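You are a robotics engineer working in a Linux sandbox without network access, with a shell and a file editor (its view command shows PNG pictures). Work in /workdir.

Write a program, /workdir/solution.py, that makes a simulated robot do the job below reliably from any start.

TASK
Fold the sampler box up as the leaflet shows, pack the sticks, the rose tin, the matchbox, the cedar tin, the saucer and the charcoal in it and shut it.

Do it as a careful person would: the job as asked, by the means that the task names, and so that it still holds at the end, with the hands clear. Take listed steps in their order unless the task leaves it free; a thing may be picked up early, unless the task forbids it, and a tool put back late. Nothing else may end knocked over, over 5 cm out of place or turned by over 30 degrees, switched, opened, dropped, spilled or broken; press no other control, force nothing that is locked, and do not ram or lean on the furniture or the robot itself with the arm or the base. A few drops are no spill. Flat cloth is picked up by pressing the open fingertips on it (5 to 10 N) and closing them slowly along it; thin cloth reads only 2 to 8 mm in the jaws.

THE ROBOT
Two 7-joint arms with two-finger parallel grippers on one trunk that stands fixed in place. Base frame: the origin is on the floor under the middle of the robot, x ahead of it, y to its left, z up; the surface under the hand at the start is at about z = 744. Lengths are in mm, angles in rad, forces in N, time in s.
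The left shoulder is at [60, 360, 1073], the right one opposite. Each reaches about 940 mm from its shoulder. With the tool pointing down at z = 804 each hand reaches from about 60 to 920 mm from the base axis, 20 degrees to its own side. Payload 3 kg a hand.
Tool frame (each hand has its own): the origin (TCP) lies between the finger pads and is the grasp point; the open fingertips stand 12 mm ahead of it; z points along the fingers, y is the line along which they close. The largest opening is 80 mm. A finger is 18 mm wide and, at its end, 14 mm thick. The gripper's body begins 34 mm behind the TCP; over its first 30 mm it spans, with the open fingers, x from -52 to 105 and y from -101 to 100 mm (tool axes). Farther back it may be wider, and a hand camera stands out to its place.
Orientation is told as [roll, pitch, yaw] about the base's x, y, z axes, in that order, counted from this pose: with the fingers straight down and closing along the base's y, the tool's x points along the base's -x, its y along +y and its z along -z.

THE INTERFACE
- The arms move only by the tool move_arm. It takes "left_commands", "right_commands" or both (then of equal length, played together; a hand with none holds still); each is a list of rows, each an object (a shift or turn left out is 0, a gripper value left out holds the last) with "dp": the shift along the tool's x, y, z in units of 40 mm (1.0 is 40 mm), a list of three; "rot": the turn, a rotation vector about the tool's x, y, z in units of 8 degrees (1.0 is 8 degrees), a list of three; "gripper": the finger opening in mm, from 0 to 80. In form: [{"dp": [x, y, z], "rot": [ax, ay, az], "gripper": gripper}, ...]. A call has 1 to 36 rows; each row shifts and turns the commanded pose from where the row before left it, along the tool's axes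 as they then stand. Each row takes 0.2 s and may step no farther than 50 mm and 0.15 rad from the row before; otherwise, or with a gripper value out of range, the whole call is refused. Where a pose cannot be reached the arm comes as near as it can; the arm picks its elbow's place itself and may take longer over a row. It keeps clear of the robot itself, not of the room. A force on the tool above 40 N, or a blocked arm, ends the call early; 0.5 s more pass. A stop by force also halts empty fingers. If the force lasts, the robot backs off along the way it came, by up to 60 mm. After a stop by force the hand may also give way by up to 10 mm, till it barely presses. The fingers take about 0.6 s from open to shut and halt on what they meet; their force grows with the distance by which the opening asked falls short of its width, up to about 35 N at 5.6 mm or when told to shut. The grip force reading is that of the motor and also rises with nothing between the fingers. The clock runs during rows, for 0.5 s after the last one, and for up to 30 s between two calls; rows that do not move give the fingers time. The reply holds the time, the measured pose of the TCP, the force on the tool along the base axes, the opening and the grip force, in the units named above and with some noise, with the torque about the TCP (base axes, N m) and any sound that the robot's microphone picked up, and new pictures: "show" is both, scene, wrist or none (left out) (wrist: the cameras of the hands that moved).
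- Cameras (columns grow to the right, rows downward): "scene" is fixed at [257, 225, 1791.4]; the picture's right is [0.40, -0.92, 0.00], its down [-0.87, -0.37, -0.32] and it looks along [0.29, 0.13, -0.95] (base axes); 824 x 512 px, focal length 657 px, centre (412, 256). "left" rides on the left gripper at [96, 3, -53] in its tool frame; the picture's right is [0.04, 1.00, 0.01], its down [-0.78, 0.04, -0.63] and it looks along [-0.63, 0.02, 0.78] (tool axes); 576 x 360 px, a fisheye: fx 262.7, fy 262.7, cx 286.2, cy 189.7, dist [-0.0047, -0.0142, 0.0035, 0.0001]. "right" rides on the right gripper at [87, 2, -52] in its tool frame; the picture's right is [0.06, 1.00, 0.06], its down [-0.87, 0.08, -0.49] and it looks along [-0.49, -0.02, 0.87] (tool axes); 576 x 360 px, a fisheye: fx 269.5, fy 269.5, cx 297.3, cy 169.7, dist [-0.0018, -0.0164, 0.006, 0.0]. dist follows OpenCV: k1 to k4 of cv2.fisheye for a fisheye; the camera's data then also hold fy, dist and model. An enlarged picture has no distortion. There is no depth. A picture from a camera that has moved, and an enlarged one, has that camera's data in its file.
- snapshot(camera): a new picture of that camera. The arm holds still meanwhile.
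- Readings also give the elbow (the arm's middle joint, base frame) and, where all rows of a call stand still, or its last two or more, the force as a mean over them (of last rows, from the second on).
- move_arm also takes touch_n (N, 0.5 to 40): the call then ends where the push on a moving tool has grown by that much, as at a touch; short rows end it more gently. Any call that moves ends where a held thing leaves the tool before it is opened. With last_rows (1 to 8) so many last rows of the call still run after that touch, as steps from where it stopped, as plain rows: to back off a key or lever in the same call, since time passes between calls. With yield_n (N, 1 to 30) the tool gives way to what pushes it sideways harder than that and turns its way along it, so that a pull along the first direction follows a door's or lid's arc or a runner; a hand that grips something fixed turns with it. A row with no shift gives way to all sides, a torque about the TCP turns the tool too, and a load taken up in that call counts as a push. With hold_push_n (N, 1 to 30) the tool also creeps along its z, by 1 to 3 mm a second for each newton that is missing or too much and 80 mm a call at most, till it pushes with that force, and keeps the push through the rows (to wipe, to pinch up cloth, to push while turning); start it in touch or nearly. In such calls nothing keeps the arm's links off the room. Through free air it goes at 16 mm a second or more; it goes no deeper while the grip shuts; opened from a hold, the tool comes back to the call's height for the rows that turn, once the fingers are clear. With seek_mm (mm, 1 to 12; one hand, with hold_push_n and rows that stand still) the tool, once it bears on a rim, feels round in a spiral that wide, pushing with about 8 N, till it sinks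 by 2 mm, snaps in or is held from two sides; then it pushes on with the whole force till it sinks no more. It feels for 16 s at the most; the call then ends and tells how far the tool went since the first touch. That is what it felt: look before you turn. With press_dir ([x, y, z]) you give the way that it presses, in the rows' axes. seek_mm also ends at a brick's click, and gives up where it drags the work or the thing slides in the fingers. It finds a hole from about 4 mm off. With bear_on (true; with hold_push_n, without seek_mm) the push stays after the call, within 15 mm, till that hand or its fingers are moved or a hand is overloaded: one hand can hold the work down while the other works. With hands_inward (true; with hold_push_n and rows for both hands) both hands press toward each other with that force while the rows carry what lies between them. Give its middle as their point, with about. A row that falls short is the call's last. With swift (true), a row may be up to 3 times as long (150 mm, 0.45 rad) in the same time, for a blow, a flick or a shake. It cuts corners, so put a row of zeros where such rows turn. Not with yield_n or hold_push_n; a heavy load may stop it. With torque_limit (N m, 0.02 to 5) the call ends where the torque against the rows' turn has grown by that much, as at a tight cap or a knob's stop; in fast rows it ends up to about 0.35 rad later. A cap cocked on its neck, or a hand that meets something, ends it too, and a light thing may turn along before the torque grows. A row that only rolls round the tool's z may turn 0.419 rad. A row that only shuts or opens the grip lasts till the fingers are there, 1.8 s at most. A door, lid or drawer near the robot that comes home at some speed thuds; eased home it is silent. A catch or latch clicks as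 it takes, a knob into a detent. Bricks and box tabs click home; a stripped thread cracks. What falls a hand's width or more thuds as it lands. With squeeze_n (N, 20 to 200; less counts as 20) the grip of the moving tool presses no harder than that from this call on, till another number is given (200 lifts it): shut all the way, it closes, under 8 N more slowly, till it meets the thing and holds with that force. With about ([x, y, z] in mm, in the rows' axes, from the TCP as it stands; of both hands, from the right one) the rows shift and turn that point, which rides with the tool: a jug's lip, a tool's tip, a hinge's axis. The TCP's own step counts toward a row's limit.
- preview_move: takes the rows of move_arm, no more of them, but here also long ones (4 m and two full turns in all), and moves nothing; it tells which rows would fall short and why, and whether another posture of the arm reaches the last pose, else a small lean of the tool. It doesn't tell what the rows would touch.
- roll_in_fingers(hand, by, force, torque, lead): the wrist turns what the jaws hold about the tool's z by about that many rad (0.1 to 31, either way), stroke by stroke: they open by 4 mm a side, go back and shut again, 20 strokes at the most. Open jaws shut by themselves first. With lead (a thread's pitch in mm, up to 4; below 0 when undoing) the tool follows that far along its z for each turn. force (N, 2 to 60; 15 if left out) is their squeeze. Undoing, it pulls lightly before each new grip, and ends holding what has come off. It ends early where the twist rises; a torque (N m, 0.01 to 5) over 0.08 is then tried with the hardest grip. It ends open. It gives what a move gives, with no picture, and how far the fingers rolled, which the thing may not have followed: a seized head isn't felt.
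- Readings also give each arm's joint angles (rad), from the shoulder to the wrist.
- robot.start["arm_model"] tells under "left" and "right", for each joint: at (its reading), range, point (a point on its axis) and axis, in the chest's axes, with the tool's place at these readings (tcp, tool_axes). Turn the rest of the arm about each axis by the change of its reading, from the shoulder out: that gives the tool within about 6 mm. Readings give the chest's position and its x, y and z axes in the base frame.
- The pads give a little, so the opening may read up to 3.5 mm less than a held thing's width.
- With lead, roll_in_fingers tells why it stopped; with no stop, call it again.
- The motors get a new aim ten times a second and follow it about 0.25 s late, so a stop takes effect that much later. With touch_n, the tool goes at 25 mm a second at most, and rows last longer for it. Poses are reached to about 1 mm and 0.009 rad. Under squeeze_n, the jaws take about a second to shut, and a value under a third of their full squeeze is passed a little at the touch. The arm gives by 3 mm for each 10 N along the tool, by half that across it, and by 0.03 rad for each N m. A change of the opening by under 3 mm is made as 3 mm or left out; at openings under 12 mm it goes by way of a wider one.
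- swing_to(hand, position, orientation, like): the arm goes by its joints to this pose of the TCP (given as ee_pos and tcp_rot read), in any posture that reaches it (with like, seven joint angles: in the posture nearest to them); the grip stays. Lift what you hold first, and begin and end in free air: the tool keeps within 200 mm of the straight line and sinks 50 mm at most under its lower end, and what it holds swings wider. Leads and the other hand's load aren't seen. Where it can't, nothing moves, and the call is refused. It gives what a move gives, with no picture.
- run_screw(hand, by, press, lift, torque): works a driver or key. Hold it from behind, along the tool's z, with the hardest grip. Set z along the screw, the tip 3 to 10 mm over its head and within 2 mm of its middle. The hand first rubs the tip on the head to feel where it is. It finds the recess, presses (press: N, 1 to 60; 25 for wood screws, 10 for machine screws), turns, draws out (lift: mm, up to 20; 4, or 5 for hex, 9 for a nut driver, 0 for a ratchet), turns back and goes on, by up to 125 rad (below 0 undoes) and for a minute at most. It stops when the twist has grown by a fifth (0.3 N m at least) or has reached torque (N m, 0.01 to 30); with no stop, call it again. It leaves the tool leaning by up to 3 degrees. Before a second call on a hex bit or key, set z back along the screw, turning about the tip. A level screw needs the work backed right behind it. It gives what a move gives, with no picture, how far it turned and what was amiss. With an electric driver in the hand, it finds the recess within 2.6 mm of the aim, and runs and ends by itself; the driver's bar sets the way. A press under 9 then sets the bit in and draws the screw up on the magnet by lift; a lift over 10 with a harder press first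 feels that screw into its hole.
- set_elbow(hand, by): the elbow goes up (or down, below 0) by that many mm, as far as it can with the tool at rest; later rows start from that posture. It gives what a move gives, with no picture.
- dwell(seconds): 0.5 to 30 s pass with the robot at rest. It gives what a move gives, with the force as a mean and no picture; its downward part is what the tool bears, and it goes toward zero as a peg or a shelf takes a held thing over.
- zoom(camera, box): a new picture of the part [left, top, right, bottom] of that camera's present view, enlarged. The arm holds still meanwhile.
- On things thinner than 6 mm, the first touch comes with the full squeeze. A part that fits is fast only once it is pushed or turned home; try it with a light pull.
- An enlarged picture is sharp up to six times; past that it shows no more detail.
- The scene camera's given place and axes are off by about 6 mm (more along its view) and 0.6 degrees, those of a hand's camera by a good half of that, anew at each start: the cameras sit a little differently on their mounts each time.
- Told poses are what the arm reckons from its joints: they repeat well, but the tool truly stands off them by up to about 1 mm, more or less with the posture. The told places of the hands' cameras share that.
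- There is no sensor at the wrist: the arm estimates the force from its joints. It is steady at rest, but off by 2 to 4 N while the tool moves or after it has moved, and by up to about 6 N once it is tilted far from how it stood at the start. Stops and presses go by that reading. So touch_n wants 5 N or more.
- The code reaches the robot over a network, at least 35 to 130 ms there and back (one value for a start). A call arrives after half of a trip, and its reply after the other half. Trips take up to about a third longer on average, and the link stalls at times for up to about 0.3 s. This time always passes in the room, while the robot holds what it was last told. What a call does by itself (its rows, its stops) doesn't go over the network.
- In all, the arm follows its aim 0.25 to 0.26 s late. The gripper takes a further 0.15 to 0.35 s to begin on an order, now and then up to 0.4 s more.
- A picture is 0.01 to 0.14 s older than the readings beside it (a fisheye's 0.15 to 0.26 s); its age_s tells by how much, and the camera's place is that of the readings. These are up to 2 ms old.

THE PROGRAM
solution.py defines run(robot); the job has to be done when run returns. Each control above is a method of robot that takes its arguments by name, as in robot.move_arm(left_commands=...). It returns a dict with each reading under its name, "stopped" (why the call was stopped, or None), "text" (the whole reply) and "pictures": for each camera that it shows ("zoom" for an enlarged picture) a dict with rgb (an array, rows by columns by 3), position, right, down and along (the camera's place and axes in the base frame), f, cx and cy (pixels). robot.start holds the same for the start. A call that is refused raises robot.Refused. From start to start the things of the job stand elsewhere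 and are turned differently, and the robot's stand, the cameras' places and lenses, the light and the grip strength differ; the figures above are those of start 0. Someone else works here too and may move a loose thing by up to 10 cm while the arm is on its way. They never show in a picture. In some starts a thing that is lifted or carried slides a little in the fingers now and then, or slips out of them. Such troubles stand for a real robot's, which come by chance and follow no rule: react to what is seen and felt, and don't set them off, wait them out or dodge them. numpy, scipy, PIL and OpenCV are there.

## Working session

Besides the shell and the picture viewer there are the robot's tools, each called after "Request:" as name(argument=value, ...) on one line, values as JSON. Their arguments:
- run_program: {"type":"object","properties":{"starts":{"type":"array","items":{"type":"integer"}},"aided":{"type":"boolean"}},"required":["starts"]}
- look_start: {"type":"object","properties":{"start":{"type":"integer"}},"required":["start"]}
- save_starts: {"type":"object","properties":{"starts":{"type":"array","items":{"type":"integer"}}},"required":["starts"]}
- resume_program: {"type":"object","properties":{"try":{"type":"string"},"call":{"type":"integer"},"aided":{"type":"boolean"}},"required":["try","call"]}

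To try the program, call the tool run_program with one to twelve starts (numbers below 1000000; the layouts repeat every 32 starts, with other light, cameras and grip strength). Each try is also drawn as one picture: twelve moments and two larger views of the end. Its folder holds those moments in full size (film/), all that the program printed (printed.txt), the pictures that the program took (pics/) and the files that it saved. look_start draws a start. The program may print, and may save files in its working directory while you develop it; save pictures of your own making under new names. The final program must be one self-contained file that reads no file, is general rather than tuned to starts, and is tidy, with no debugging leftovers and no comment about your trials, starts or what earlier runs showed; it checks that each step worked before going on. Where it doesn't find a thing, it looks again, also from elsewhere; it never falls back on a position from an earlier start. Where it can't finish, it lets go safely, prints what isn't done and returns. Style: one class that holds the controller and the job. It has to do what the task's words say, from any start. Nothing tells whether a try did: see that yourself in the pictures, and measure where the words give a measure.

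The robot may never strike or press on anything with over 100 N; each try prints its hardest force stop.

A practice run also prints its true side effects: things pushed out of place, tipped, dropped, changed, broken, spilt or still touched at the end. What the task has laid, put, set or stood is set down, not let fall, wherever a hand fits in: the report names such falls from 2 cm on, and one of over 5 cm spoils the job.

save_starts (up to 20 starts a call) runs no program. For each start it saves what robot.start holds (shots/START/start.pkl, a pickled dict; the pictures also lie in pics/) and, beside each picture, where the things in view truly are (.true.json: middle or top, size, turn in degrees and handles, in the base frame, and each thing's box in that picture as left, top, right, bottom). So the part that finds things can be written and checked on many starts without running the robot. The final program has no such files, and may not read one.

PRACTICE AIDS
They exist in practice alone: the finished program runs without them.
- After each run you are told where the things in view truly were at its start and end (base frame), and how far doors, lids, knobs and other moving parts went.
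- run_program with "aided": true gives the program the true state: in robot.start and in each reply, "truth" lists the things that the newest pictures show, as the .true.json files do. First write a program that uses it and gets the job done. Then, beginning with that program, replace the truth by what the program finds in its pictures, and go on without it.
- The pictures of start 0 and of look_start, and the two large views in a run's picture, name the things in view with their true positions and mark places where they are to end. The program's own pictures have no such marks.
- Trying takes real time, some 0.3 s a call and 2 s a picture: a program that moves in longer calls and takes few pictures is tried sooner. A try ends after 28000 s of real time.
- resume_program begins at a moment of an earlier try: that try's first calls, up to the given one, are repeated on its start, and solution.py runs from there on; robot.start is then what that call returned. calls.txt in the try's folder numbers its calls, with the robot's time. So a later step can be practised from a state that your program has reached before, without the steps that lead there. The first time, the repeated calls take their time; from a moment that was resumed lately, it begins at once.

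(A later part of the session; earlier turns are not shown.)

```bash
cd /workdir; cat src/a_model.py; cat src/c_arm.py
```

```text
"""Folds the sampler box, packs it and shuts it.

Lengths are in mm and angles in degrees, joint angles aside. The box frame has its origin on the
table under the middle of the box's floor, X across the table away from the robot, Y toward the
lid and Z up. "Near" and "far" name the two sides as the robot sees them.
"""
import math

import cv2
import numpy as np
from scipy.optimize import minimize
from scipy.spatial.transform import Rotation

HANDS = ('left', 'right')
OTHER = {'left': 'right', 'right': 'left'}
DOWN = np.diag([-1.0, 1.0, -1.0])       # tool axes at roll = pitch = yaw = 0
TIP = 12.0                              # fingertips ahead of the TCP
CARD = 3.0                              # thickness of the card
TABLE_DEPTH = 520.0                     # from the table's edge to the wall behind it
TABLE_END = 410.0                       # from the leaflet's right end to the wall on the right
LEAFLET_FOOT = 316.0                    # from the table's edge to the leaflet, which leans back
LEAFLET_SLOPE = 0.65


# ---------------------------------------------------------------------------------------------
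# Geometry
# ---------------------------------------------------------------------------------------------

def vec(*values):
    return np.array(values, float)


def cos(degrees):
    return math.cos(math.radians(degrees))


def sin(degrees):
    return math.sin(math.radians(degrees))


def turn(axis, degrees):
    """Rotation matrix about a unit axis."""
    x, y, z = axis
    c, s = cos(degrees), sin(degrees)
    k = 1 - c
    return np.array([[c + x * x * k, x * y * k - z * s, x * z * k + y * s],
                     [y * x * k + z * s, c + y * y * k, y * z * k - x * s],
                     [z * x * k - y * s, z * y * k + x * s, c + z * z * k]])


def rx(degrees):
    return turn((1, 0, 0), degrees)


def ry(degrees):
    return turn((0, 1, 0), degrees)


def rz(degrees):
    return turn((0, 0, 1), degrees)


def rotvec(matrix):
    return Rotation.from_matrix(matrix).as_rotvec()


def rotation(vector):
    return Rotation.from_rotvec(vector).as_matrix()


def wrap(degrees, period=360):
    return (degrees + period / 2) % period - period / 2


def prism(outline, bottom, top):
    """Half spaces (normal, offset) of a convex prism; the first is its top."""
    points = np.array(outline, float)
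    planes = [(0, 0, 1, top), (0, 0, -1, -bottom)]
    for a, b in zip(points, np.roll(points, -1, 0)):
        normal = vec(b[1] - a[1], a[0] - b[0]) / np.linalg.norm(b - a)
        normal *= np.sign(normal @ (a - points.mean(0)))
        planes.append((*normal, 0, normal @ a))
    return np.array(planes)


def block(x0, x1, y0, y1, z0, z1):
    return prism([(x0, y0), (x1, y0), (x1, y1), (x0, y1)], z0, z1)


def placed(planes, position, axes):
    normals = planes[:, :3] @ axes.T
    return np.c_[normals, planes[:, 3] + normals @ position]


def least_gap(points, solids):
    """About how near the points come to the solids; below zero where one is inside."""
    return min((planes[:, :3] @ points.T - planes[:, 3:]).max(0).min() for planes in solids)


def cast(origin, rays, solids):
    """For each ray, the first solid that it meets (-1 for none) and the face through which."""
    first = np.full(len(rays), -1)
    face = np.zeros(len(rays), int)
    depth = np.full(len(rays), np.inf)
    for index, planes in enumerate(solids):
        slope = planes[:, :3] @ rays.T + 1e-12
        reach = (planes[:, 3] - planes[:, :3] @ origin)[:, None] / slope
        entries = np.where(slope < 0, reach, -np.inf)
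        entry = entries.max(0)
        hit = (entry < np.where(slope > 0, reach, np.inf).min(0)) & (entry > 0) & (entry < depth)
        first[hit], face[hit], depth[hit] = index, entries[:, hit].argmax(0), entry[hit]
    return first, face


# ---------------------------------------------------------------------------------------------
# The blank
# ---------------------------------------------------------------------------------------------

def both_sides(half):
    return half + [(-x, y) for x, y in reversed(half)]


def cut_pattern():
    """name: (parent, a point on the hinge, the way outward from it, outline), parents first."""
    panels = {
        'floor': (None, (0, 0), (0, 1), both_sides([(86.5, -86.5), (86.5, 86.5)])),
        'front wall': ('floor', (0, -86.5), (0, -1), both_sides([(87.8, -135.6), (87.8, -86.5)])),
        'wall top': ('front wall', (0, -135.6), (0, -1), both_sides([(83.7, -142.5), (83.7, -135.6)])),
        'inner wall': ('wall top', (0, -142.5), (0, -1), both_sides([(80.8, -190), (83.7, -142.5)])),
        'back wall': ('floor', (0, 86.5), (0, 1), both_sides([(86.5, 86.5), (86.5, 135.5)])),
        'lid': ('back wall', (0, 135.5), (0, 1), both_sides([(82.2, 135.5), (82.2, 299)])),
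        'flap': ('lid', (0, 299), (0, 1), both_sides([(77.5, 299), (65.7, 339.5)])),
    }
    for side, sign in (('near', -1), ('far', 1)):
        for name, parent, hinge, outward, outline in (
                ('side', 'floor', (86.5, 0), (1, 0), [(86.5, -83.2), (135.5, -83.2), (135.5, 83.2), (86.5, 83.2)]),
                ('front ear', side + ' side', (0, -83.2), (0, -1),
                 [(89.6, -83.2), (133.5, -83.2), (133.5, -123.5), (123.5, -143.5), (89.6, -143.5)]),
                ('back ear', side + ' side', (0, 83.2), (0, 1),
                 [(89.6, 83.2), (133.5, 83.2), (133.5, 120), (123.5, 140), (89.6, 140)]),
                ('wing', 'lid', (82.2, 0), (1, 0),
                 [(82.2, 142), (90.3, 143.5), (98.4, 149), (106.8, 158.5), (115, 171), (123, 186.5),
                  (123, 276.2), (82.2, 292)])):
            panels[f'{side} {name}'] = (parent, (sign * hinge[0], hinge[1]), (sign * outward[0], outward[1]),
                                        [(sign * x, y) for x, y in outline])
    return panels


PANELS = cut_pattern()
HINGES = list(PANELS)[1:]
SLOTS = [[(sign * 29.5, -82.4), (sign * 66, -82.4), (sign * 66, -77.9), (sign * 29.5, -77.9)] for sign in (-1, 1)]
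TABS = [[(sign * 30, -190), (sign * 65.3, -190), (sign * 63.5, -193), (sign * 32, -193)] for sign in (-1, 1)]
# Pieces as a camera sees them: (panel, outline, bottom, top, whether the top face is white).
PIECES = ([(name, panel[3], 0, CARD, True) for name, panel in PANELS.items()]
          + [('inner wall', tab, 0, CARD, True) for tab in TABS]
          + [('floor', slot, CARD, CARD + 0.05, False) for slot in SLOTS])
PIECE_SOLIDS = [prism(*piece[1:4]) for piece in PIECES]


def panel_frames(box):
    """Where each panel is in the base frame, for a box state as flat_box gives it."""
    frames = {'floor': (vec(box['x'], box['y'], box['z'] + box['lift']), rz(box['yaw']) @ rx(box['pitch']) @ ry(box['roll']))}
    for name in HINGES:
        parent, hinge, outward, _ = PANELS[name]
        position, axes = frames[parent]
        pivot = vec(*hinge, CARD / 2)
        fold = turn((outward[1], -outward[0], 0), box[name])
        frames[name] = position + axes @ (pivot - fold @ pivot), axes @ fold
    return frames


def edge_samples(spacing=5.0):
    """Points along all cut edges of the flat blank, with their directions and their pieces."""
    points, directions, pieces = [], [], []
    for index, (_, outline, bottom, top, white) in enumerate(PIECES):
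        for z in (top, bottom) if white else (top,):
            corners = np.array([(x, y, z) for x, y in outline])
            for a, b in zip(corners, np.roll(corners, -1, 0)):
                count = int(np.linalg.norm(b - a) / spacing)
                points += [a + (b - a) * (k + 0.5) / count for k in range(count)]
                directions += [(b - a) / np.linalg.norm(b - a)] * count
                pieces += [index] * count
    return np.array(points), np.array(directions), np.array(pieces)


EDGE_POINTS, EDGE_DIRECTIONS, EDGE_PIECES = edge_samples()


def edges_at(box, chosen=slice(None)):
    """The chosen edge samples and their directions in the base frame."""
    frames = panel_frames(box)
    position = np.array([frames[piece[0]][0] for piece in PIECES])[EDGE_PIECES[chosen]]
    axes = np.array([frames[piece[0]][1] for piece in PIECES])[EDGE_PIECES[chosen]]
    return (position + np.einsum('nij,nj->ni', axes, EDGE_POINTS[chosen]),
            np.einsum('nij,nj->ni', axes, EDGE_DIRECTIONS[chosen]))


def flat_box(x, y, z, yaw):
    return dict(x=x, y=y, z=z, yaw=yaw, **dict.fromkeys(['lift', 'pitch', 'roll', *HINGES], 0.0))


# ---------------------------------------------------------------------------------------------
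# Arms
# ---------------------------------------------------------------------------------------------

ARM_LENGTH = 719.0                      # shoulder to wrist, stretched
WRIST_BACK, WRIST_ASIDE = 207.0, 88.0   # the wrist's place behind and beside the TCP


def arm_of(start, hand):
    """The arm's model in the base frame."""
    model = start['arm_model'][hand]
    chest, axes = vec(*start['chest position']), np.array(start['chest axes'])
    axis = np.array(model['axis']) @ axes
    return dict(at=vec(*model['at']), range=np.array(model['range']), point=np.array(model['point']) @ axes + chest,
                axis=axis / np.linalg.norm(axis, axis=1, keepdims=True), tcp=vec(*model['tcp']) @ axes + chest,
                tool=(np.array(model['tool_axes']) @ axes).T, side=1 if hand == 'left' else -1)


def forward(arm, joints):
    """For many postures at once: TCP, tool axes, a point on each joint, and the Jacobian."""
    axes, shift = np.tile(np.eye(3), (len(joints), 1, 1)), np.zeros((len(joints), 3))
    points, spins = [], []
    for point, axis, angle in zip(arm['point'], arm['axis'], (joints - arm['at']).T):
        points.append(axes @ point + shift)
        spins.append(axes @ axis)
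        axes = axes @ rotation(np.outer(angle, axis))
        shift = points[-1] - axes @ point
    tcp, points, spins = axes @ arm['tcp'] + shift, np.stack(points, 1), np.stack(spins, 1)
    jacobian = np.concatenate([np.cross(spins, tcp[:, None] - points) / 1000, spins], 2).transpose(0, 2, 1)
    return tcp, axes @ arm['tool'], points, jacobian


def solve(arm, joints, pose, rounds):
    """The postures nearest to the given ones that reach the pose, and by how much each misses it."""
    for _ in range(rounds):
        tcp, axes, _, jacobian = forward(arm, joints)
        miss = np.concatenate([(pose[0] - tcp) / 1000, rotvec(pose[1] @ axes.transpose(0, 2, 1))], 1)
        back = jacobian.transpose(0, 2, 1)
        step = (back @ np.linalg.solve(jacobian @ back + 1e-5 * np.eye(6), miss[..., None]))[..., 0]
        joints = np.clip(joints + step / np.maximum(abs(step).max(1, keepdims=True) / 0.3, 1), *arm['range'].T)
    return joints, abs(miss).max(1)


def between(a, b, share):
    return a[0] + (b[0] - a[0]) * share, a[1] @ rotation(rotvec(a[1].T @ b[1]) * share)


def backed(pose, distance, grip=None):
    """The pose drawn back along the fingers."""
    return pose[0] - distance * pose[1][:, 2], pose[1], grip


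def raised(pose, height, grip=None):
    return pose[0] + vec(0, 0, height), pose[1], grip


def steps_between(a, b, stride, twist):
    angle = math.degrees(np.linalg.norm(rotvec(a[1].T @ b[1])))
    return max(1, math.ceil(np.linalg.norm(b[0] - a[0]) / stride), math.ceil(angle / twist))


def balls(arm, joints, also=None):
    """Middles and radii of balls that stand for the forearm, the wrist and the hand, the last `also` at another pose."""
    tcp, axes, points, jacobian = forward(arm, joints)
    elbow, wrist = points[:, 3], points[:, 4]
    forearm, motor = arm['side'] * jacobian[:, 3:, 4], -arm['side'] * jacobian[:, 3:, 5]
    parts = [(elbow, 85), (wrist + 280 * forearm, 62), (wrist + 190 * forearm + 30 * motor, 55),
             (wrist + 90 * forearm + 85 * motor, 38), (wrist + 80 * motor, 55), (wrist, 55)]
    hands = [(tcp, axes)] + ([(also[0][None], also[1][None])] if also else [])
    parts += [(tcp + axes @ vec(*at), radius) for tcp, axes in hands for at, radius in (
        ((0, 0, -250), 50), ((0, 0, -200), 46), ((0, 0, -150), 46), ((0, 72, -65), 34), ((0, -72, -65), 34),
        ((-10, 0, -75), 44), ((92, 0, -65), 28), ((0, 0, -10), 25))]
    return np.stack([middle for middle, _ in parts], 1), vec(*[radius for _, radius in parts])


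def clearance(ours, theirs):
    """The least gap between either forearm and the other arm with its hand."""
    gaps = np.linalg.norm(ours[0][:, :, None] - theirs[0][:, None], axis=-1) - ours[1][:, None] - theirs[1]
    return np.minimum(gaps[:, :6].min((1, 2)), gaps[:, :, :6].min((1, 2)))


def comfort(arm, joints, other):
    """How far each posture is from limits, singular poses, the other arm and an awkward elbow; 1 is ample."""
    _, _, points, jacobian = forward(arm, joints)
    elbow = points[:, 3] - arm['point'][0]
    return np.min([np.minimum(joints - arm['range'][:, 0], arm['range'][:, 1] - joints).min(1) / 0.35,
                   np.linalg.svd(jacobian, compute_uv=False)[:, -1] / 0.07,
                   (clearance(balls(arm, joints), other) - 25) / 50 if other else np.ones(len(joints)),
                   (points[:, 3, 1] + 495) / 40, (elbow[:, 2] + 130) / 120, (elbow[:, 0] + 260) / 60], 0)


def good_postures(arm, now, poses, other=None):
    """Postures at the first pose from which the arm can follow all the poses, with their comfort, the best first."""
    toward = poses[0][0] - arm['point'][0]
    bearing = -arm['side'] * math.atan2(toward[1], toward[0])
    seeds = [now] + [(bearing + swivel, lean, -swivel, 2.0, 0.5 * swivel * lean, 1.0, roll)
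                     for swivel in np.arange(-1.8, 1.9, 0.3) for lean in (-0.4, 0.3, 0.8) for roll in (-2.4, 0.8)]
    first, miss = solve(arm, np.array(seeds), poses[0], 30)
    first = first[miss < 1e-3]
    if not len(first):
        return []
    joints, worst = first, comfort(arm, first, other)
    for a, b in zip(poses, poses[1:]):
        count = steps_between(a, b, 30, 8)
        for k in range(count):
            joints, miss = solve(arm, joints, between(a, b, (k + 1) / count), 3)
            worst = np.minimum(worst, comfort(arm, joints, other) - 100 * miss)
    start = forward(arm, now[None])[0]
    bulge = np.linalg.norm(forward(arm, (first + now) / 2)[0] - (start + poses[0][0]) / 2, axis=1)
    outward = balls(arm, joints)[0][:, 1:6, 1].mean(1) * arm['side']
    score = np.minimum(worst, 1) - np.maximum(bulge - 50, 0) / 60 + outward / 400 - 0.03 * abs(first - now).max(1)
    return [(first[k], worst[k]) for k in np.argsort(-score) if worst[k] > 0.05]


def spare_reach(arm, pose):
    offset = pose[0] - WRIST_BACK * pose[1][:, 2] - arm['point'][0]
    along = offset @ pose[1][:, 2]
    return ARM_LENGTH - math.hypot(math.sqrt(offset @ offset - along ** 2) - WRIST_ASIDE, along)


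def lattice(xs, ys, zs):
    return np.stack(np.meshgrid(xs, ys, zs), -1).reshape(-1, 3).astype(float)


def finger_points(pose, opening):
    half = np.vstack([lattice((-9, 0, 9), opening / 2 + vec(0, 14), (TIP, 0)),
                      lattice((-10, 10), opening / 2 + vec(12, 26), (-20, -32))])
    return pose[0] + np.vstack([half, half * (1, -1, 1)]) @ pose[1].T


BODY_POINTS = np.vstack([lattice((-30, 0, 30), range(-100, 101, 10), (-34, -65, -100)),
                         lattice((-52,), (-40, 0, 40), (-35, -100)),
                         lattice((60, 85, 110), (-35, 0, 35), (-45, -100)),
                         lattice((-70, 0, 70), (-70, 0, 70), (-170, -260))])


def hand_solids(pose, opening):
    """Blocks that enclose a hand and its wrist."""
    gap = opening / 2
    return [placed(solid, *pose) for solid in (
        block(-12, 12, gap - 2, gap + 30, -36, 15), block(-12, 12, -gap - 30, 2 - gap, -36, 15),
        block(-56, 36, -105, 105, -130, -31), block(30, 125, -40, 40, -110, -35), block(-75, 75, -75, 75, -330, -100))]
```

```bash
cd /workdir; cat src/e_job.py
```

```text
# ---------------------------------------------------------------------------------------------
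# The job
# ---------------------------------------------------------------------------------------------

EAR_STROKE = [(116, 123), (70, 119), (52, 105), (45, 82), (52, 68), (60, 59), (45, 82), (45, 120)]


class Setback(Exception):
    """A move or a step did not go as it should."""


class BoxJob:
    """Moves the two arms, keeps track of the box and the things, and does the job."""

    def __init__(self, robot):
        self.robot = robot
        self.reading = robot.start
        self.arms = {hand: arm_of(robot.start, hand) for hand in HANDS}
        self.aim = {hand: self.measured(hand) for hand in HANDS}
        self.jaws = {hand: 80.0 for hand in HANDS}
        self.errors = {name: np.zeros(6) for name in (*HANDS, 'scene')}
        self.palettes = {name: [vec(0, 0.03), vec(0.12, 0.28)] for name in self.errors}
        self.holds = dict.fromkeys(HANDS)       # per hand: what it holds, and the TCP's height when it took it
        self.box = None
        self.edge = None                        # a point on the table's edge, and the yaw across the table
        self.leaflet = None                     # its right end, along that edge
        self.station = None                     # the box's place of work, along that edge
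        self.things = {}
        self.packed = []

    # ----- Moving -----------------------------------------------------------------------------

    def measured(self, hand):
        axes = Rotation.from_euler('xyz', self.reading[hand + '_tcp_rot']).as_matrix() @ DOWN
        return vec(*self.reading[hand + '_ee_pos']), axes

    def joints(self, hand):
        return vec(*self.reading[hand + '_joint angles'])

    def opening(self, hand):
        return self.reading[hand + '_grip_width']

    def force(self, hand):
        return vec(*self.reading[hand + '_wrist_force'])

    def to_base(self, point):
        return vec(self.box['x'], self.box['y'], self.box['z']) + rz(self.box['yaw']) @ vec(*point)

    def to_box(self, point):
        return rz(-self.box['yaw']) @ (point - self.to_base((0, 0, 0)))

    def pose(self, point, turned, at=(0, 0, TIP), grip=None):
        """The pose that puts the tool's point `at` on a point of the box frame.

        `turned` is the turn, in the box's axes, from fingers down and closing along Y.
        """
        axes = rz(self.box['yaw']) @ turned @ DOWN
        return self.to_base(point) - axes @ vec(*at), axes, grip

    def move(self, left=(), right=(), stride=40, twist=8, hold=0, **options):
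        """Leads one hand or both through their poses, in rows of at most `stride` and `twist`."""
        ways = {hand: way for hand, way in zip(HANDS, (left, right)) if way}
        tracks = {hand: [(*self.aim[hand], self.jaws[hand])] for hand in ways}
        for goals in zip(*ways.values()):
            count = max(steps_between(tracks[hand][-1], goal, stride, twist) for hand, goal in zip(ways, goals))
            for hand, goal in zip(ways, goals):
                last = tracks[hand][-1]
                widen = 0 if goal[2] is None else goal[2] - last[2]
                tracks[hand] += [(*between(last, goal, k / count), last[2] + widen * k / count)
                                 for k in range(1, count + 1)]
        moving = [hand for hand, track in tracks.items() if any((row[0] != track[0][0]).any() for row in track)]
        for track in tracks.values():
            track += track[-1:] * hold
        while len(track) > 1:
            rows = {}
            for hand, track in tracks.items():
                rows[hand + '_commands'] = [
                    dict(dp=(a[1].T @ (b[0] - a[0]) / 40).tolist(), rot=(np.degrees(rotvec(a[1].T @ b[1])) / 8).tolist(),
                         gripper=float(np.clip(b[2], 0, 80))) for a, b in zip(track, track[1:37])]
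                del track[:len(rows[hand + '_commands'])]
                self.aim[hand], self.jaws[hand] = track[0][:2], track[0][2]
            self.reading = self.robot.move_arm(**rows, **options)
            stopped = self.reading['stopped']
            short = [hand for hand in moving if self.fell_short(hand)]
            for hand in ways if stopped else short:
                self.aim[hand] = self.measured(hand)
            if stopped and 'left the tool' in stopped:
                if any(self.holds[hand] and self.opening(hand) < 1.2 or self.carries(hand) for hand in ways):
                    raise Setback('something slipped out of the fingers')
                return self.move(**{hand: way[-1:] for hand, way in ways.items()},
                                 stride=stride, twist=twist, hold=hold, **options)
            if stopped and 'touch_n' in options:
                break
            if stopped or short:
                raise Setback(stopped or f'the {short[0]} hand fell short')
        return self.reading

    def carries(self, hand):
        return bool(self.holds[hand]) and self.holds[hand][0] in THINGS

    def fell_short(self, hand):
        miss = np.linalg.norm(self.measured(hand)[0] - self.aim[hand][0])
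        return hand + ' hand out of reach' in self.reading['text'] or miss > 4 + np.linalg.norm(self.force(hand)) / 2

    def go(self, hand, *poses, **options):
        return self.move(**{hand: poses}, **options)

    def shifted(self, hand, shift):
        """The hand's aim, shifted along the box's axes."""
        return self.aim[hand][0] + rz(self.box['yaw']) @ vec(*shift), self.aim[hand][1], None

    def grip(self, hand, opening, hold=2, **options):
        self.jaws[hand] = opening
        self.go(hand, self.shifted(hand, (0, 0, 0)), hold=hold, **options)
        return self.opening(hand)

    def touch(self, hand, pose, force=8, stride=4):
        """Goes toward the pose, slowly; tells whether the hand met something on the way."""
        return bool(self.go(hand, pose, stride=stride, touch_n=force)['stopped'])

    def close_on(self, hand, name, width, squeeze=200):
        found = self.grip(hand, 0, squeeze_n=squeeze)
        if not max(width - 5, width / 2) < found < 1.1 * width + 2.5:
            raise Setback(f'the {name} is not between the fingers')
        self.holds[hand] = name, self.measured(hand)[0][2]

    def pinch(self, hand, name, width, pose, *later):
        """Takes a wall of the box between the fingers, unless they hold it already."""
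        if self.holds[hand]:
            return
        self.travel(hand, backed(pose, 45), pose, *later, height=100)
        self.go(hand, backed(pose, 35, width + 24), hold=1)
        if self.touch(hand, pose, 12, 5):
            raise Setback(f'the fingers struck the {name}')
        self.close_on(hand, name, width)

    def release(self, hand, widen=25):
        self.holds[hand] = None
        self.grip(hand, min(self.opening(hand) + widen, 80), hold=1, squeeze_n=200)

    def travel(self, hand, *poses, beside=None, height=140):
        """Brings the hand above the first pose, in a posture from which it can follow them all.

        `beside` is a pose that the other hand is to take meanwhile.
        """
        lifted = raised(self.aim[hand], max(self.box['z'] + height - self.aim[hand][0][2], 0))
        if np.linalg.norm(self.in_open(lifted)[0] - self.aim[hand][0]) > 5:
            self.go(hand, lifted, self.in_open(lifted))
        route = self.route(poses, height)
        other = balls(self.arms[OTHER[hand]], self.joints(OTHER[hand])[None], beside)
        for posture, _ in good_postures(self.arms[hand], self.joints(hand), route, other)[:12]:
            try:
                self.reading = self.robot.swing_to(
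                    hand=hand, position=route[0][0].tolist(), like=posture.tolist(),
                    orientation=Rotation.from_matrix(route[0][1] @ DOWN).as_euler('xyz').tolist())
            except self.robot.Refused:
                continue
            self.aim[hand] = route[0][:2]
            if self.reading['stopped'] or self.fell_short(hand):
                self.aim[hand] = self.measured(hand)
                raise Setback(f'the {hand} arm was stopped on its way')
            if np.linalg.norm(route[1][0] - route[0][0]) > 1:
                self.go(hand, route[1])
            return
        raise Setback(f'the {hand} arm has no posture for the next move')

    def route(self, poses, height):
        above = raised(poses[0], max(self.box['z'] + height - poses[0][0][2], 0))
        return [self.in_open(above), above, *poses]

    def in_open(self, pose):
        """The nearest pose at that height where the hand may turn without meeting the leaflet or a wall."""
        if self.leaflet is None:
            return raised(pose, 0)
        depth, along, height = self.on_table(pose[0])
        depth = min(depth, LEAFLET_FOOT - 115 + LEAFLET_SLOPE * height, TABLE_DEPTH - 140)
        return self.table_point(depth, max(along, self.leaflet - TABLE_END + 140), height), pose[1], None

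    def walls(self):
        """The wall behind the table, the wall at its right end, and the leaflet."""
        walls = [[(-1, 0, 0, -TABLE_DEPTH)], [(0, 1, 0, self.leaflet - TABLE_END)],
                 [(-0.84, 0, 0.84 * LEAFLET_SLOPE, -0.84 * LEAFLET_FOOT), (0, -1, 0, -self.leaflet), (0, 0, 1, 270)]]
        return [placed(wall + vec(0, 0, 0, 6), self.edge[0], rz(self.edge[1])) for wall in walls]

    def ease(self, hand, poses):
        """How comfortably the arm can follow the poses: 1 is ample, 0 is not at all."""
        room = least_gap(np.vstack([pose[0] + BODY_POINTS @ pose[1].T for pose in poses]), self.walls())
        if room < 0 or min(spare_reach(self.arms[hand], pose) for pose in poses) < 5:
            return 0
        postures = good_postures(self.arms[hand], self.joints(hand), self.route(poses, 110))
        return min(max((worst for _, worst in postures[:3]), default=0), room / 15)

    def park(self, hand):
        place = vec(380, 540 if hand == 'left' else -300, self.box['z'] + 250)
        if np.linalg.norm(self.aim[hand][0] - place) > 10:
            self.travel(hand, (place, DOWN))

    def within_reach(self, hand, pose):
        """A pose in free air, brought nearer to the shoulder or farther from it as need be."""
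        position, axes, grip = pose
        away = (position - self.arms[hand]['point'][0]) * (1, 1, 0)
        position = position + away * max(0, 340 / np.linalg.norm(away) - 1)
        while spare_reach(self.arms[hand], (position, axes)) < 30:
            position = position - 5 * away / np.linalg.norm(away)
        return position, axes, grip

    def lean_to_reach(self, hand, pose_at, least=0):
        """The smallest lean with which pose_at(lean) is in reach."""
        return next((lean for lean in range(least, 45) if spare_reach(self.arms[hand], pose_at(lean)) > 14), 45)

    # ----- Looking ----------------------------------------------------------------------------

    def view(self, name, picture=None):
        """A picture, with what is needed to fit the box to it."""
        picture = picture or self.robot.snapshot(camera=name)['pictures'][name]
        blockers = [solid for hand in HANDS for solid in hand_solids(self.measured(hand), self.opening(hand))]
        blockers += [thing_solid(self.things[packed], 3) for packed in self.packed if self.box['back wall'] < 60]
        self.palettes[name] = palette_of(corrected(picture, self.errors[name]), self.box, blockers, self.palettes[name])
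        return dict(picture, name=name, blockers=blockers, palette=self.palettes[name],
                    materials=materials(picture['rgb'], self.palettes[name]),
                    brightness=picture['rgb'][..., 1:].mean(2, dtype=np.float32))

    def look(self, *hands, expect=None, widely=False):
        """Measures the box anew. `expect` holds guesses for the hinges that have just been moved."""
        self.box.update(expect or {})
        views = [self.view(hand) for hand in hands]
        box, share = self.measure(views, [name for name in HINGES if name in (expect or {})])
        if widely or share < 0.4:
            other, other_share = self.measure(views, HINGES, (30, 15, 8, 4))
            if other_share > share + (-0.05 if widely else 0.15):
                box, share = other, other_share
        self.box = box
        return share

    def measure(self, views, hinges, shifts=()):
        """The box state that fits the views, if these hinges may stand anyhow; shifts are the steps of a search for its place."""
        turns = [(name, range(-180, 180, 12)) for name in hinges]
        trials = [] if shifts else turns
        for shift in shifts:
            trials += [(name, shift * unit * np.arange(-3, 4)) for name, unit in (('x', 1), ('y', 1), ('yaw', 0.3))] * 2
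            trials += turns if shift < 20 else []
        slack = dict(x=8, y=8, yaw=4, **{name: 15 if name in hinges else 2 for name in HINGES})
        box, _, share = fit_box(views, search_box(self.cameras(views), self.box, trials), slack, self.errors)
        return box, share

    def cameras(self, views):
        return [corrected(view, self.errors[view['name']]) for view in views]

    def require(self, name, low, high=180):
        if not low <= self.box[name] <= high:
            raise Setback(f'the {name} stands at {self.box[name]:.0f} degrees')

    def review(self):
        """Looks at the whole box from above, without counting on what was known of it."""
        for _ in range(2):
            before = self.to_base((0, 0, 0))
            for hand, y, yaw in (('left', 230, -90), ('right', -110, 90)):
                self.travel(hand, self.within_reach(hand, self.pose((-20, y, 270), rz(yaw))), height=270)
            self.move(*[[raised(self.aim[hand], 0, 80)] for hand in HANDS], hold=1)
            if self.look(*HANDS, widely=True) > 0.45 and np.linalg.norm(self.to_box(before)) < 30:
                return

    def on_table(self, points):
        """Points of the base frame as depth behind the table's edge, way along it to the left, and height."""
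        return (points - self.edge[0]) @ rz(self.edge[1])

    def table_point(self, depth, along, height=0):
        return self.edge[0] + rz(self.edge[1]) @ vec(depth, along, height)

    def from_edge(self, point=(0, 0, 0)):
        """How far a point of the box frame lies behind the table's edge."""
        return self.on_table(self.to_base(point))[0]

    def locate_blank(self):
        pictures = self.robot.start['pictures']
        for shift in (150, 150, 0):
            score, self.box = max((find_blank(picture, 742) for picture in pictures.values()), key=lambda found: found[0])
            if score > 0.33:
                views = [self.view(name, pictures[name]) for name in HANDS]
                self.box = fit_box(views, self.box, dict(x=30, y=30, z=6, yaw=3), self.errors, reaches=(45, 30, 20, 12, 8))[0]
                return
            self.move(*[[(self.aim[hand][0] + vec(0, sign * shift, 0), self.aim[hand][1], None)]
                        for hand, sign in zip(HANDS, (1, 0))])
            pictures = {name: self.robot.snapshot(camera=name)['pictures'][name] for name in self.errors}
        raise Setback('the blank is nowhere to be seen')

    def survey(self):
        """Finds the blank, the table's height and edge, and how the hands' cameras really sit."""
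        self.locate_blank()
        views = []
        for x, yaw, height in ((-70, 0, 150), (0, 90, 180), (10, 180, 150), (0, 90, 100)):
            for hand, y, sign in (('left', 200, -1), ('right', -130, 1)):
                self.travel(hand, self.within_reach(hand, self.pose((x, y, height), rz(sign * yaw))), height=100)
            self.reading = self.robot.dwell(seconds=0.5)
            views += [self.view(hand) for hand in HANDS]
        cameras = dict.fromkeys(HANDS, vec(4, 4, 4, 0.5, 0.5, 0.5))
        self.box = fit_box(views, self.box, dict(x=10, y=10, z=8, yaw=2), self.errors, cameras, (25, 14, 8, 4, 2))[0]
        self.go('left', self.pose((30, 200, 14), rz(-90), grip=0))
        if not self.touch('left', self.pose((30, 200, -8), rz(-90)), 7, 0.8):
            raise Setback('the table is not felt where it is seen')
        self.box['z'] = self.measured('left')[0][2] - TIP - CARD
        self.go('left', self.pose((30, 200, 100), rz(-90)))
        self.box, self.errors, share = fit_box(views, self.box, dict(x=5, y=5, yaw=1), self.errors, cameras)
        support, *self.edge = find_table_edge(self.cameras(views[2:6]), self.box)
        if share < 0.5 or support < 20:
            raise Setback('the blank or the edge of the table is not seen well enough')
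        self.leaflet = find_leaflet(self.cameras(views), self.edge)
        self.station = self.on_table(self.to_base((0, 0, 0)))[1]
        self.station += self.toward_middle(50)

    def toward_middle(self, most):
        """A shift along the table's edge that brings the place of work nearer to the middle between the arms."""
        return -float(np.clip(self.table_point(95, self.station)[1] - 100, 0, most))
```

```bash
cd /workdir; cat src/f_fold.py
```

```text
    # ----- Folding ----------------------------------------------------------------------------

    def near_hold(self, angle, pitch=0, rise=0):
        """The right hand on the near side, which stands at `angle`; pitch lifts the lid's end."""
        foot = vec(0, -191, 0)
        point = vec(-86.5 - 40 * cos(angle), -20, 1.5 + 40 * sin(angle))
        return self.pose(foot + rx(pitch) @ (point - foot) + vec(0, 0, rise),
                         rx(pitch) @ ry(angle - 90) @ rz(90), (0, 0, 0))

    def far_hold(self, angle=90, pitch=0, rise=0):
        """The left hand on the far side; a pitch below zero lifts the front end."""
        foot = vec(0, 86.5, 0)
        point = vec(86.5 + 40 * cos(angle), 65, 1.5 + 40 * sin(angle))
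        return self.pose(foot + rx(pitch) @ (point - foot) + vec(0, 0, rise),
                         rx(pitch) @ ry(90 - angle) @ rx(-12) @ rz(-90), (0, 0, 0))

    def front_hold(self, pitch=0, rise=0):
        """The right hand on the finished front wall; pitch lifts the lid's end."""
        foot = vec(0, -88, 0)
        return self.pose(foot + rx(pitch) @ (vec(0, -83.2, 26) - foot) + vec(0, 0, rise), rx(pitch) @ rz(180))

    def best_place(self, tasks):
        """Where the box should lie for the arms to follow tasks(), a list of hands with their poses."""
        now, best = self.box, (0, None)
        depths = sorted((55, 75, 95, 120, 145, 170, 190), key=lambda depth: abs(depth - 95) + 2 * abs(depth - self.from_edge()))
        for skew in (0, -8, -16, -24):
            for depth in depths:
                x, y, _ = self.table_point(depth, self.station)
                self.box = dict(now, x=x, y=y, yaw=self.edge[1] + skew)
                if best[0] < 0.6 and self.on_table(edges_at(self.box)[0])[:, 0].max() < LEAFLET_FOOT - 15:
                    ease = min(self.ease(hand, poses) for hand, poses in tasks())
                    best = max(best, (ease, self.box), key=lambda entry: entry[0])
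        self.box = now
        if best[1] is None:
            raise Setback('there is no place for the box that both arms reach')
        return best[1]

    def overhang_place(self):
        """The nearest place, by drawing only, at which the near side stands out over the table's edge."""
        front, rear = self.from_edge((0, -167, 0)), self.from_edge((0, 320, 0))
        share = (167 - 20) / 487
        skew = self.box['yaw'] - self.edge[1]
        for _ in range(3):
            goal = (116 - 9 * abs(math.tan(math.radians(skew)))) * cos(skew)
            if self.from_edge((0, -20, 0)) < goal + 3:
                return None
            if front < goal:
                ends = front, front + (goal - front) / share
            else:
                ends = (goal - share * min(rear, goal)) / (1 - share), min(rear, goal)
            skew = math.degrees(math.asin((ends[0] - ends[1]) / 487))
        yaw = self.edge[1] + skew
        x, y, _ = self.to_base((0, -167, 0)) + rz(self.edge[1])[:, 0] * (ends[0] - front) + 167 * rz(yaw)[:, 1]
        return dict(x=x, y=y, yaw=yaw)

    def draw_to_edge(self):
        """Draws the blank by its two ends till a finger can get under the near side."""
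        def pusher(hand, gap, z, lean):
            if hand == 'left':
                return self.pose((76.5 + gap, 319, z), ry(-lean), (9, 0, TIP), 0)
            return self.pose((84 + gap, -167, z), ry(-lean) @ rz(180), (-9, 0, TIP), 0)

        for _ in range(3):
            goal = self.overhang_place()
            if goal is None:
                return
            lean = {hand: self.lean_to_reach(hand, lambda lean: pusher(hand, 5, 0, lean), least)
                    for hand, least in zip(HANDS, (3, 26))}
            for hand in HANDS:
                self.travel(hand, pusher(hand, 5, 60, lean[hand]), pusher(hand, 5, 0, lean[hand]), pusher(hand, -70, 0, lean[hand]))
            for gap, z, stride in ((5, 15, 20), (5, 0.4, 3), (0, 0.4, 3)):
                self.move(*[[pusher(hand, gap, z, lean[hand])] for hand in HANDS], stride=stride)
            self.box.update(goal)
            self.move(*[[pusher(hand, 0, 0.4, lean[hand])] for hand in HANDS], stride=5, hold=1)
            self.move(*[[pusher(hand, 4, 8, lean[hand]), pusher(hand, 4, 110, lean[hand])] for hand in HANDS], hold=1)
            self.look(*HANDS)
        raise Setback('the blank does not come to the edge of the table')

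    def raise_near_side(self):
        """Lifts the near side from below, creases it and takes it in the right hand."""
        def holder(z):
            return self.pose((45, 68, z), rx(-15) @ rz(-90), grip=70)

        def lifter(x, z, lean=20, y=-20):
            return self.pose((x, y, z), ry(-lean) @ rz(90), (0, 30, TIP), 60)

        def over():
            return [lifter(-86.5 - 40 * cos(a) + 2.5 * sin(a), 1.5 + 38 * sin(a) + 2.5 * cos(a)) for a in (88, 105, 118, 130)]

        if self.box['near side'] > 55:
            return
        self.draw_to_edge()
        arc = [lifter(-79.2 - 49 * cos(a), -9 + 49 * sin(a) - a / 10) for a in (0, 8, 16, 24, 32, 40, 50, 60, 70)]
        self.travel('left', holder(70), holder(-4))
        self.go('left', holder(12), stride=25)
        self.travel('right', lifter(-142, 60, y=-90), lifter(-142, 10), lifter(-142, -9), arc[-1], over()[-1], self.near_hold(66))
        self.go('right', lifter(-142, 10), stride=25)
        self.move([holder(-5)], [lifter(-142, -9)], stride=1.5, hold=1)
        self.go('right', *arc, stride=8, hold=1)
        self.look(*HANDS, expect={'near side': 65})
        self.require('near side', 45)
        self.go('right', *over(), stride=6, hold=1)
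        self.look(*HANDS, expect={'near side': 128})
        self.require('near side', 112)
        self.go('right', self.near_hold(68), stride=10)
        self.close_on('right', 'near side', CARD)
        self.go('left', holder(30), self.pose((60, 200, 130), rx(-15) @ rz(-90)))

    def raise_far_side(self):
        """Tilts the far side off the table, hooks it up, creases it and takes it in the left hand."""
        def hook(x, z, lean):
            return self.pose((x, 50, z), ry(lean) @ rx(-8) @ rz(-90), (0, 40, TIP), 80)

        def over():
            return [hook(86.5 + 40 * cos(a) - 2.5 * sin(a), 1.5 + 40 * sin(a) + 2.5 * cos(a), 10) for a in (105, 118, 130)]

        def stroke():
            return [hook(143, 70, 16), hook(143, 3, 16), hook(114, 16, -9), over()[-1], self.far_hold()]

        if self.box['far side'] > 55:
            return
        self.pinch('right', 'near side', CARD, self.near_hold(self.box['near side']), self.near_hold(76))
        self.box = self.best_place(lambda: [('left', stroke()), ('right', [self.near_hold(66, 6, 4), self.near_hold(76)])])
        self.go('right', self.near_hold(70, rise=1), self.near_hold(70), stride=8, twist=2, hold=1)
        self.look(*HANDS, expect={'near side': 70})
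        self.travel('left', *stroke())
        self.go('right', self.near_hold(66, 6, 4), hold=2)
        x, _, z = self.tilted_point('far side', (135.5, 50, 0), pitch=6, lift=22)
        if z < 17:
            raise Setback('the blank slid in the fingers')
        self.go('left', hook(x + 7, 16, 16), stride=15)
        self.go('left', hook(x + 7, 3, 16), hook(x - 7, 3, 16), stride=4)
        self.move([hook(126, 3, 8), hook(124, 3, 0), hook(120, 10, -5), hook(114, 16, -9)],
                  [self.near_hold(72, 3, 2)] + [self.near_hold(76)] * 3, stride=8)
        self.move([hook(102, 26, 0), hook(86, 32, 10)], [self.near_hold(73), self.near_hold(70)], stride=8, hold=1)
        self.look(*HANDS, expect={'far side': 84})
        self.require('far side', 55)
        self.go('left', *over(), stride=6, hold=1)
        self.look(*HANDS, expect={'far side': 128})
        self.require('far side', 112)
        self.go('left', self.far_hold(85), stride=15)
        self.close_on('left', 'far side', CARD)
        self.release('right')
        self.go('right', backed(self.aim['right'], 40), self.pose((-60, -130, 110), rz(90)))

    def tilted_point(self, panel, point, **guess):
        """Where a point of the blank is, in the box frame, while the right hand tilts it."""
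        slack = dict(x=8, y=8, yaw=4, lift=10, pitch=4, roll=4)
        box = fit_box([self.view(hand) for hand in HANDS], dict(self.box, **guess), slack, self.errors)[0]
        position, axes = panel_frames(box)[panel]
        return self.to_box(position + axes @ point)

    def hold_far_side(self):
        self.pinch('left', 'far side', CARD, self.far_hold(self.box['far side']), self.far_hold())
        self.box.update(self.squared(self.roomy_depth('right', (-100, -122), 120)))
        self.go('left', self.far_hold(), self.far_hold(rise=-2), stride=8, twist=3, hold=1)
        self.look(*HANDS, expect={'near side': 62, 'far side': 90})

    def sweep_ear(self, hand, sign, stroke, height=20):
        """Pushes an ear round with the shut fingers; the stroke is given for the far back ear."""
        end = 1 if hand == 'left' else -1

        def pusher(x, y, z):
            def leaning(lean):
                return self.pose((sign * x, end * y, z), ry(-lean) @ rx(-15 * end) @ rz(-90 * end), grip=0)
            return leaning(self.lean_to_reach(hand, leaning))

        sweep = [pusher(x, y, height) for x, y in stroke]
        self.travel(hand, pusher(*stroke[0], 80), *sweep, height=90)
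        self.go(hand, pusher(*stroke[0], 65), hold=2)
        self.go(hand, sweep[0], stride=20)
        self.go(hand, *sweep[1:], pusher(*stroke[-1], 80), stride=12, hold=1)

    def fold_front_ears(self):
        """Turns both front ears in; the near one less, as its side still leans out."""
        self.hold_far_side()
        self.sweep_ear('right', -1, [(136, 122), (86, 118), (61, 100), (59, 78), (61, 100), (76, 135)], 28)
        self.sweep_ear('right', 1, EAR_STROKE)
        self.look(*HANDS, expect={'near front ear': 62, 'far front ear': 82})
        self.require('near front ear', 42)
        self.require('far front ear', 70)

    def roll_front_wall(self):
        """Raises the front wall and rolls the inner wall over both ears, leaving the jaws astride it."""
        def lifter(y, z):
            return self.pose((20, y, z), rx(15) @ rz(90), (-9, 0, TIP), 10)

        def roller(x, y, z, lean):
            return self.pose((x, y, z), ry(-lean) @ rz(90), (-9, -40, TIP), 80)

        def turner(yaw, lean):
            return self.pose((0, -62, 35), rz(yaw - 90) @ ry(lean) @ rz(90), (0, -47, TIP))

        def fork(z, opening):
            return self.pose((0, -66, z), rz(180), (0, -opening / 2, TIP), opening)

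        turning = [turner(yaw, 15) for yaw in range(90, 166, 15)] + [turner(180, 0)]
        self.travel('right', lifter(-200, 70), lifter(-200, 6), lifter(-60, 72), roller(-46, -58, 65, 24),
                    roller(-7, -54, 35, 0), *turning, fork(20, 24), height=90)
        self.move([self.far_hold(83, pitch=-4.5)], [lifter(-200, 70)])
        self.go('right', lifter(-200, 15), stride=15)
        self.go('right', lifter(-200, 6), lifter(-185, 6), stride=4)
        self.move([self.far_hold(83, rise=-2)], [lifter(-180, 12)], stride=4)
        self.go('right', *[lifter(*point) for point in ((-176, 25), (-168, 40), (-157, 50), (-135, 64), (-110, 76), (-90, 84))],
                stride=10)
        self.go('left', self.far_hold(rise=-2), hold=1)
        self.look(*HANDS, expect={'front wall': 80, 'wall top': 16, 'inner wall': 6, 'near front ear': 86, 'far front ear': 89})
        self.require('front wall', 55)
        self.go('right', lifter(-75, 82), lifter(-60, 72), stride=10)
        self.jaws['right'] = 80
        self.go('right', roller(-46, -58, 70, 0), roller(-46, -58, 68, 12), roller(-46, -58, 65, 24), stride=10)
        self.go('right', roller(-10, -58, 65, 22), stride=8)
        self.go('right', roller(-7, -50, 54, 12), roller(-7, -52, 44, 4), roller(-7, -54, 35, 0), stride=4, hold=1)
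        self.go('right', *[turner(yaw, 15) for yaw in range(90, 166, 15)], turner(180, 0), hold=1)
        self.look(*HANDS, expect={'front wall': 90, 'wall top': 97, 'inner wall': 33, 'near side': 90})
        self.require('front wall', 78)
        self.release('left')
        self.go('right', *[fork(35, opening) for opening in range(75, 23, -5)], fork(20, 24), stride=3)
        self.go('left', self.far_hold(rise=60), self.pose((20, 170, 120), rx(-12) @ rz(-90)))

    def lock_front_wall(self):
        """Squeezes the doubled wall together and presses it down, so that its tabs click into their slots.

        The tabs scrape over the floor, which takes several squeezes.
        """
        def astride(z, y=-83, grip=None):
            return self.pose((0, y, z), rz(180), grip=grip)

        def squeeze():
            for _ in range(8):
                if self.grip('right', 0, hold=0) < 10.5:
                    return
                self.grip('right', self.opening('right') + 8, hold=0)
            raise Setback('the inner wall does not go down')

        for _ in range(3):
            self.go('right', astride(18, -81), stride=3)
            squeeze()
            self.look(*HANDS, expect={'wall top': 73, 'inner wall': 107})
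            self.grip('right', 15, hold=0)
            self.go('right', astride(12), stride=3)
            squeeze()
            self.touch('right', astride(-6), 31, 0.8)
            clicked = 'click' in self.reading['text']
            self.grip('right', 13, hold=0)
            self.touch('right', astride(-8), 28, 0.8)
            clicked = clicked or 'click' in self.reading['text']
            self.go('right', astride(14), astride(14, grip=30), stride=3, hold=2)
            self.look(*HANDS, expect={'wall top': 88, 'inner wall': 92})
            if self.box['wall top'] + self.box['inner wall'] > (168 if clicked else 175):
                self.box.update({'wall top': 90, 'inner wall': 90, 'near front ear': 90, 'far front ear': 90})
                self.go('right', astride(80))
                self.station += self.toward_middle(90)
                return
        raise Setback('the tabs do not take')

    def fold_back_ears(self):
        for name, sign, depth in (('near back ear', -1, self.roomy_depth('left', (-116, 123), 175)), ('far back ear', 1, 95)):
            if self.box[name] < 76:
                self.shift_tray(depth)
                self.sweep_ear('left', sign, EAR_STROKE)
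                self.look('left', expect={name: 85})
                self.require(name, 76)

    def shift_tray(self, depth):
        """Slides the tray to its place of work, this far behind the table's edge, and holds it down there."""
        now, hold = dict(self.box), self.front_hold()
        goal = self.squared(depth)
        self.box.update(goal)
        there = self.front_hold(), self.front_hold(10)
        self.box = now
        self.pinch('right', 'front wall', 3 * CARD, hold, *there)
        self.go('right', hold, stride=3)
        self.box.update(goal)
        self.go('right', self.front_hold(), stride=10, twist=2)
        self.go('right', self.front_hold(rise=-5), stride=3, hold=1)
        self.look(*HANDS)

    def raise_back_wall(self):
        """Stands the back wall and the lid up to crease them, then lays the lid back on the table."""
        def lifter(y, z, lean=35):
            return self.pose((0, y, z), rx(-lean) @ rz(-90), (-9, 0, -6), 0)

        def on_arc(angle):
            return lifter(86.5 + 250 * cos(angle), 1.5 + 250 * sin(angle))

        self.shift_tray(95)
        self.travel('left', lifter(365, 120), lifter(365, 62), on_arc(45), on_arc(92), lifter(98, 70, 42), lifter(330, 120))
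        self.go('right', self.front_hold(10))
        self.go('left', lifter(365, 62), lifter(328, 62), stride=10)
        self.move([on_arc(16)], [self.front_hold(rise=-2)], twist=3.5)
        self.go('left', *[on_arc(angle) for angle in (25, 35, 45, 55, 65, 75, 85, 92)], stride=25)
        self.go('left', lifter(92, 160, 42), lifter(99, 65, 42), stride=15, hold=1)
        self.look(*HANDS, expect={'back wall': 88, 'lid': 14})
        self.require('back wall', 70)
        self.go('left', lifter(200, 90, 42), lifter(320, 130), self.pose((0, 300, 250), rz(-90)), stride=25, hold=1)
        self.look(*HANDS, expect={'back wall': 42, 'lid': 12})

    def lay_lid_flat(self):
        def presser(share, along=195):
            wall, lid = share * self.box['back wall'], share * (self.box['back wall'] + self.box['lid'])
            point = (0, 86.5 + 49 * cos(wall) + along * cos(lid), 3 + 49 * sin(wall) + along * sin(lid))
            return self.pose(point, rz(-90), (9, 0, TIP), 60)

        arc = [presser(share) for share in np.linspace(1.15, 0.04, 10)]
        self.travel('left', *arc, presser(0, 10))
        self.go('left', *arc, stride=15)
        self.go('left', presser(0), stride=3, hold=1)
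        self.go('left', *arc[:2:-1], hold=1)
        self.look(*HANDS, expect={'back wall': 15, 'lid': -3})
        self.go('left', self.pose((0, 160, 120), rx(-10) @ rz(-90)), self.pose((0, 145, 25), rx(-10) @ rz(-90)), stride=25)
        self.go('left', self.pose((0, 147, 0), rx(-10) @ rz(-90)), stride=3, hold=2)
        self.go('left', self.pose((0, 240, 130), rz(-90)), hold=1)
        self.look('left', expect={'back wall': 4, 'lid': 3})

    def stand_up(self, name, right_over):
        """Hooks a wing or the flap up with one finger while the other holds the lid down.

        Creased right over, it springs back to upright; else it is left leaning outward.
        """
        _, hinge, outward, _ = PANELS[name]
        hinge, outward = vec(hinge[0], hinge[1] or 228, 0), vec(*outward, 0)
        yaw = 0 if name == 'flap' else -90
        sign = round(outward @ rz(yaw)[:, 1])

        def fork(out, z, lean, opening=80, finger=-1):
            return self.pose(hinge + out * outward + vec(0, 0, z), turn(np.cross((0, 0, 1), outward), lean) @ rz(yaw),
                             (0, finger * sign * opening / 2, TIP), opening)

        self.travel('left', fork(-24, 150, 18), fork(-52, 35, 18), fork(-55, 3, -25, 36), fork(-25, 0, 3, 36, 1))
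        position, axes = panel_frames(self.box)['lid']
        height = self.to_box(position + axes @ (hinge + 40 * outward))[2]
        self.move([fork(-24, 120, 18)], [self.front_hold(float(np.clip(8 - height / 6, 0, 8)))], hold=1)
        self.go('left', fork(-24, 35, 18), stride=20)
        self.go('left', fork(-52, 35, 18), stride=6)
        self.go('right', self.front_hold(rise=-8), stride=3)
        self.go('left', fork(-52, 20, 9), fork(-53, 4, 0), fork(-54, -1, -8), stride=4, hold=1)
        self.look('left', expect={name: 50, 'back wall': 0, 'lid': 0})
        closing = ((68, -15), (57, -22), (46, -25), (36, -25)) if right_over else ((68, -13), (56, -19), (48, -23))
        for opening, lean in closing:
            self.go('left', fork(-55 if right_over else -53, -3 - 14 * sin(lean), lean, opening), stride=2, twist=2)
        if right_over:
            self.go('left', fork(-56, 3, -15, 36), fork(-59, 3, -5, 36), fork(-25, -2, 3, 36, 1), stride=3, twist=4, hold=1)
            self.look('left', expect={name: 170})
            self.go('left', fork(-20, 20, 0, 36, 1), fork(8, 35, 0, 36, 1), fork(8, 120, 0, 36, 1), stride=20, hold=1)
        else:
            self.look('left', expect={name: 109})
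            self.go('left', fork(-53, 4, -8), fork(-53, 120, 0), stride=20, hold=1)
        self.look('left', expect={name: 90 if right_over else 56, 'back wall': 2, 'lid': 3})
        self.require(name, 84 if right_over else 40)

    def fold_far_wing(self):
        self.shift_tray(95)
        self.stand_up('far wing', True)

    def fold_near_wing(self):
        self.shift_tray(self.roomy_depth('left', (-75, 228), 185))
        self.stand_up('near wing', True)

    def fold_flap(self):
        self.shift_tray(self.roomy_depth('left', (0, 280), 150))
        self.stand_up('flap', False)
        self.go('right', self.front_hold(), stride=3)
        self.release('right')
        self.go('right', self.front_hold(rise=90), hold=1)
        self.look(*HANDS)
```

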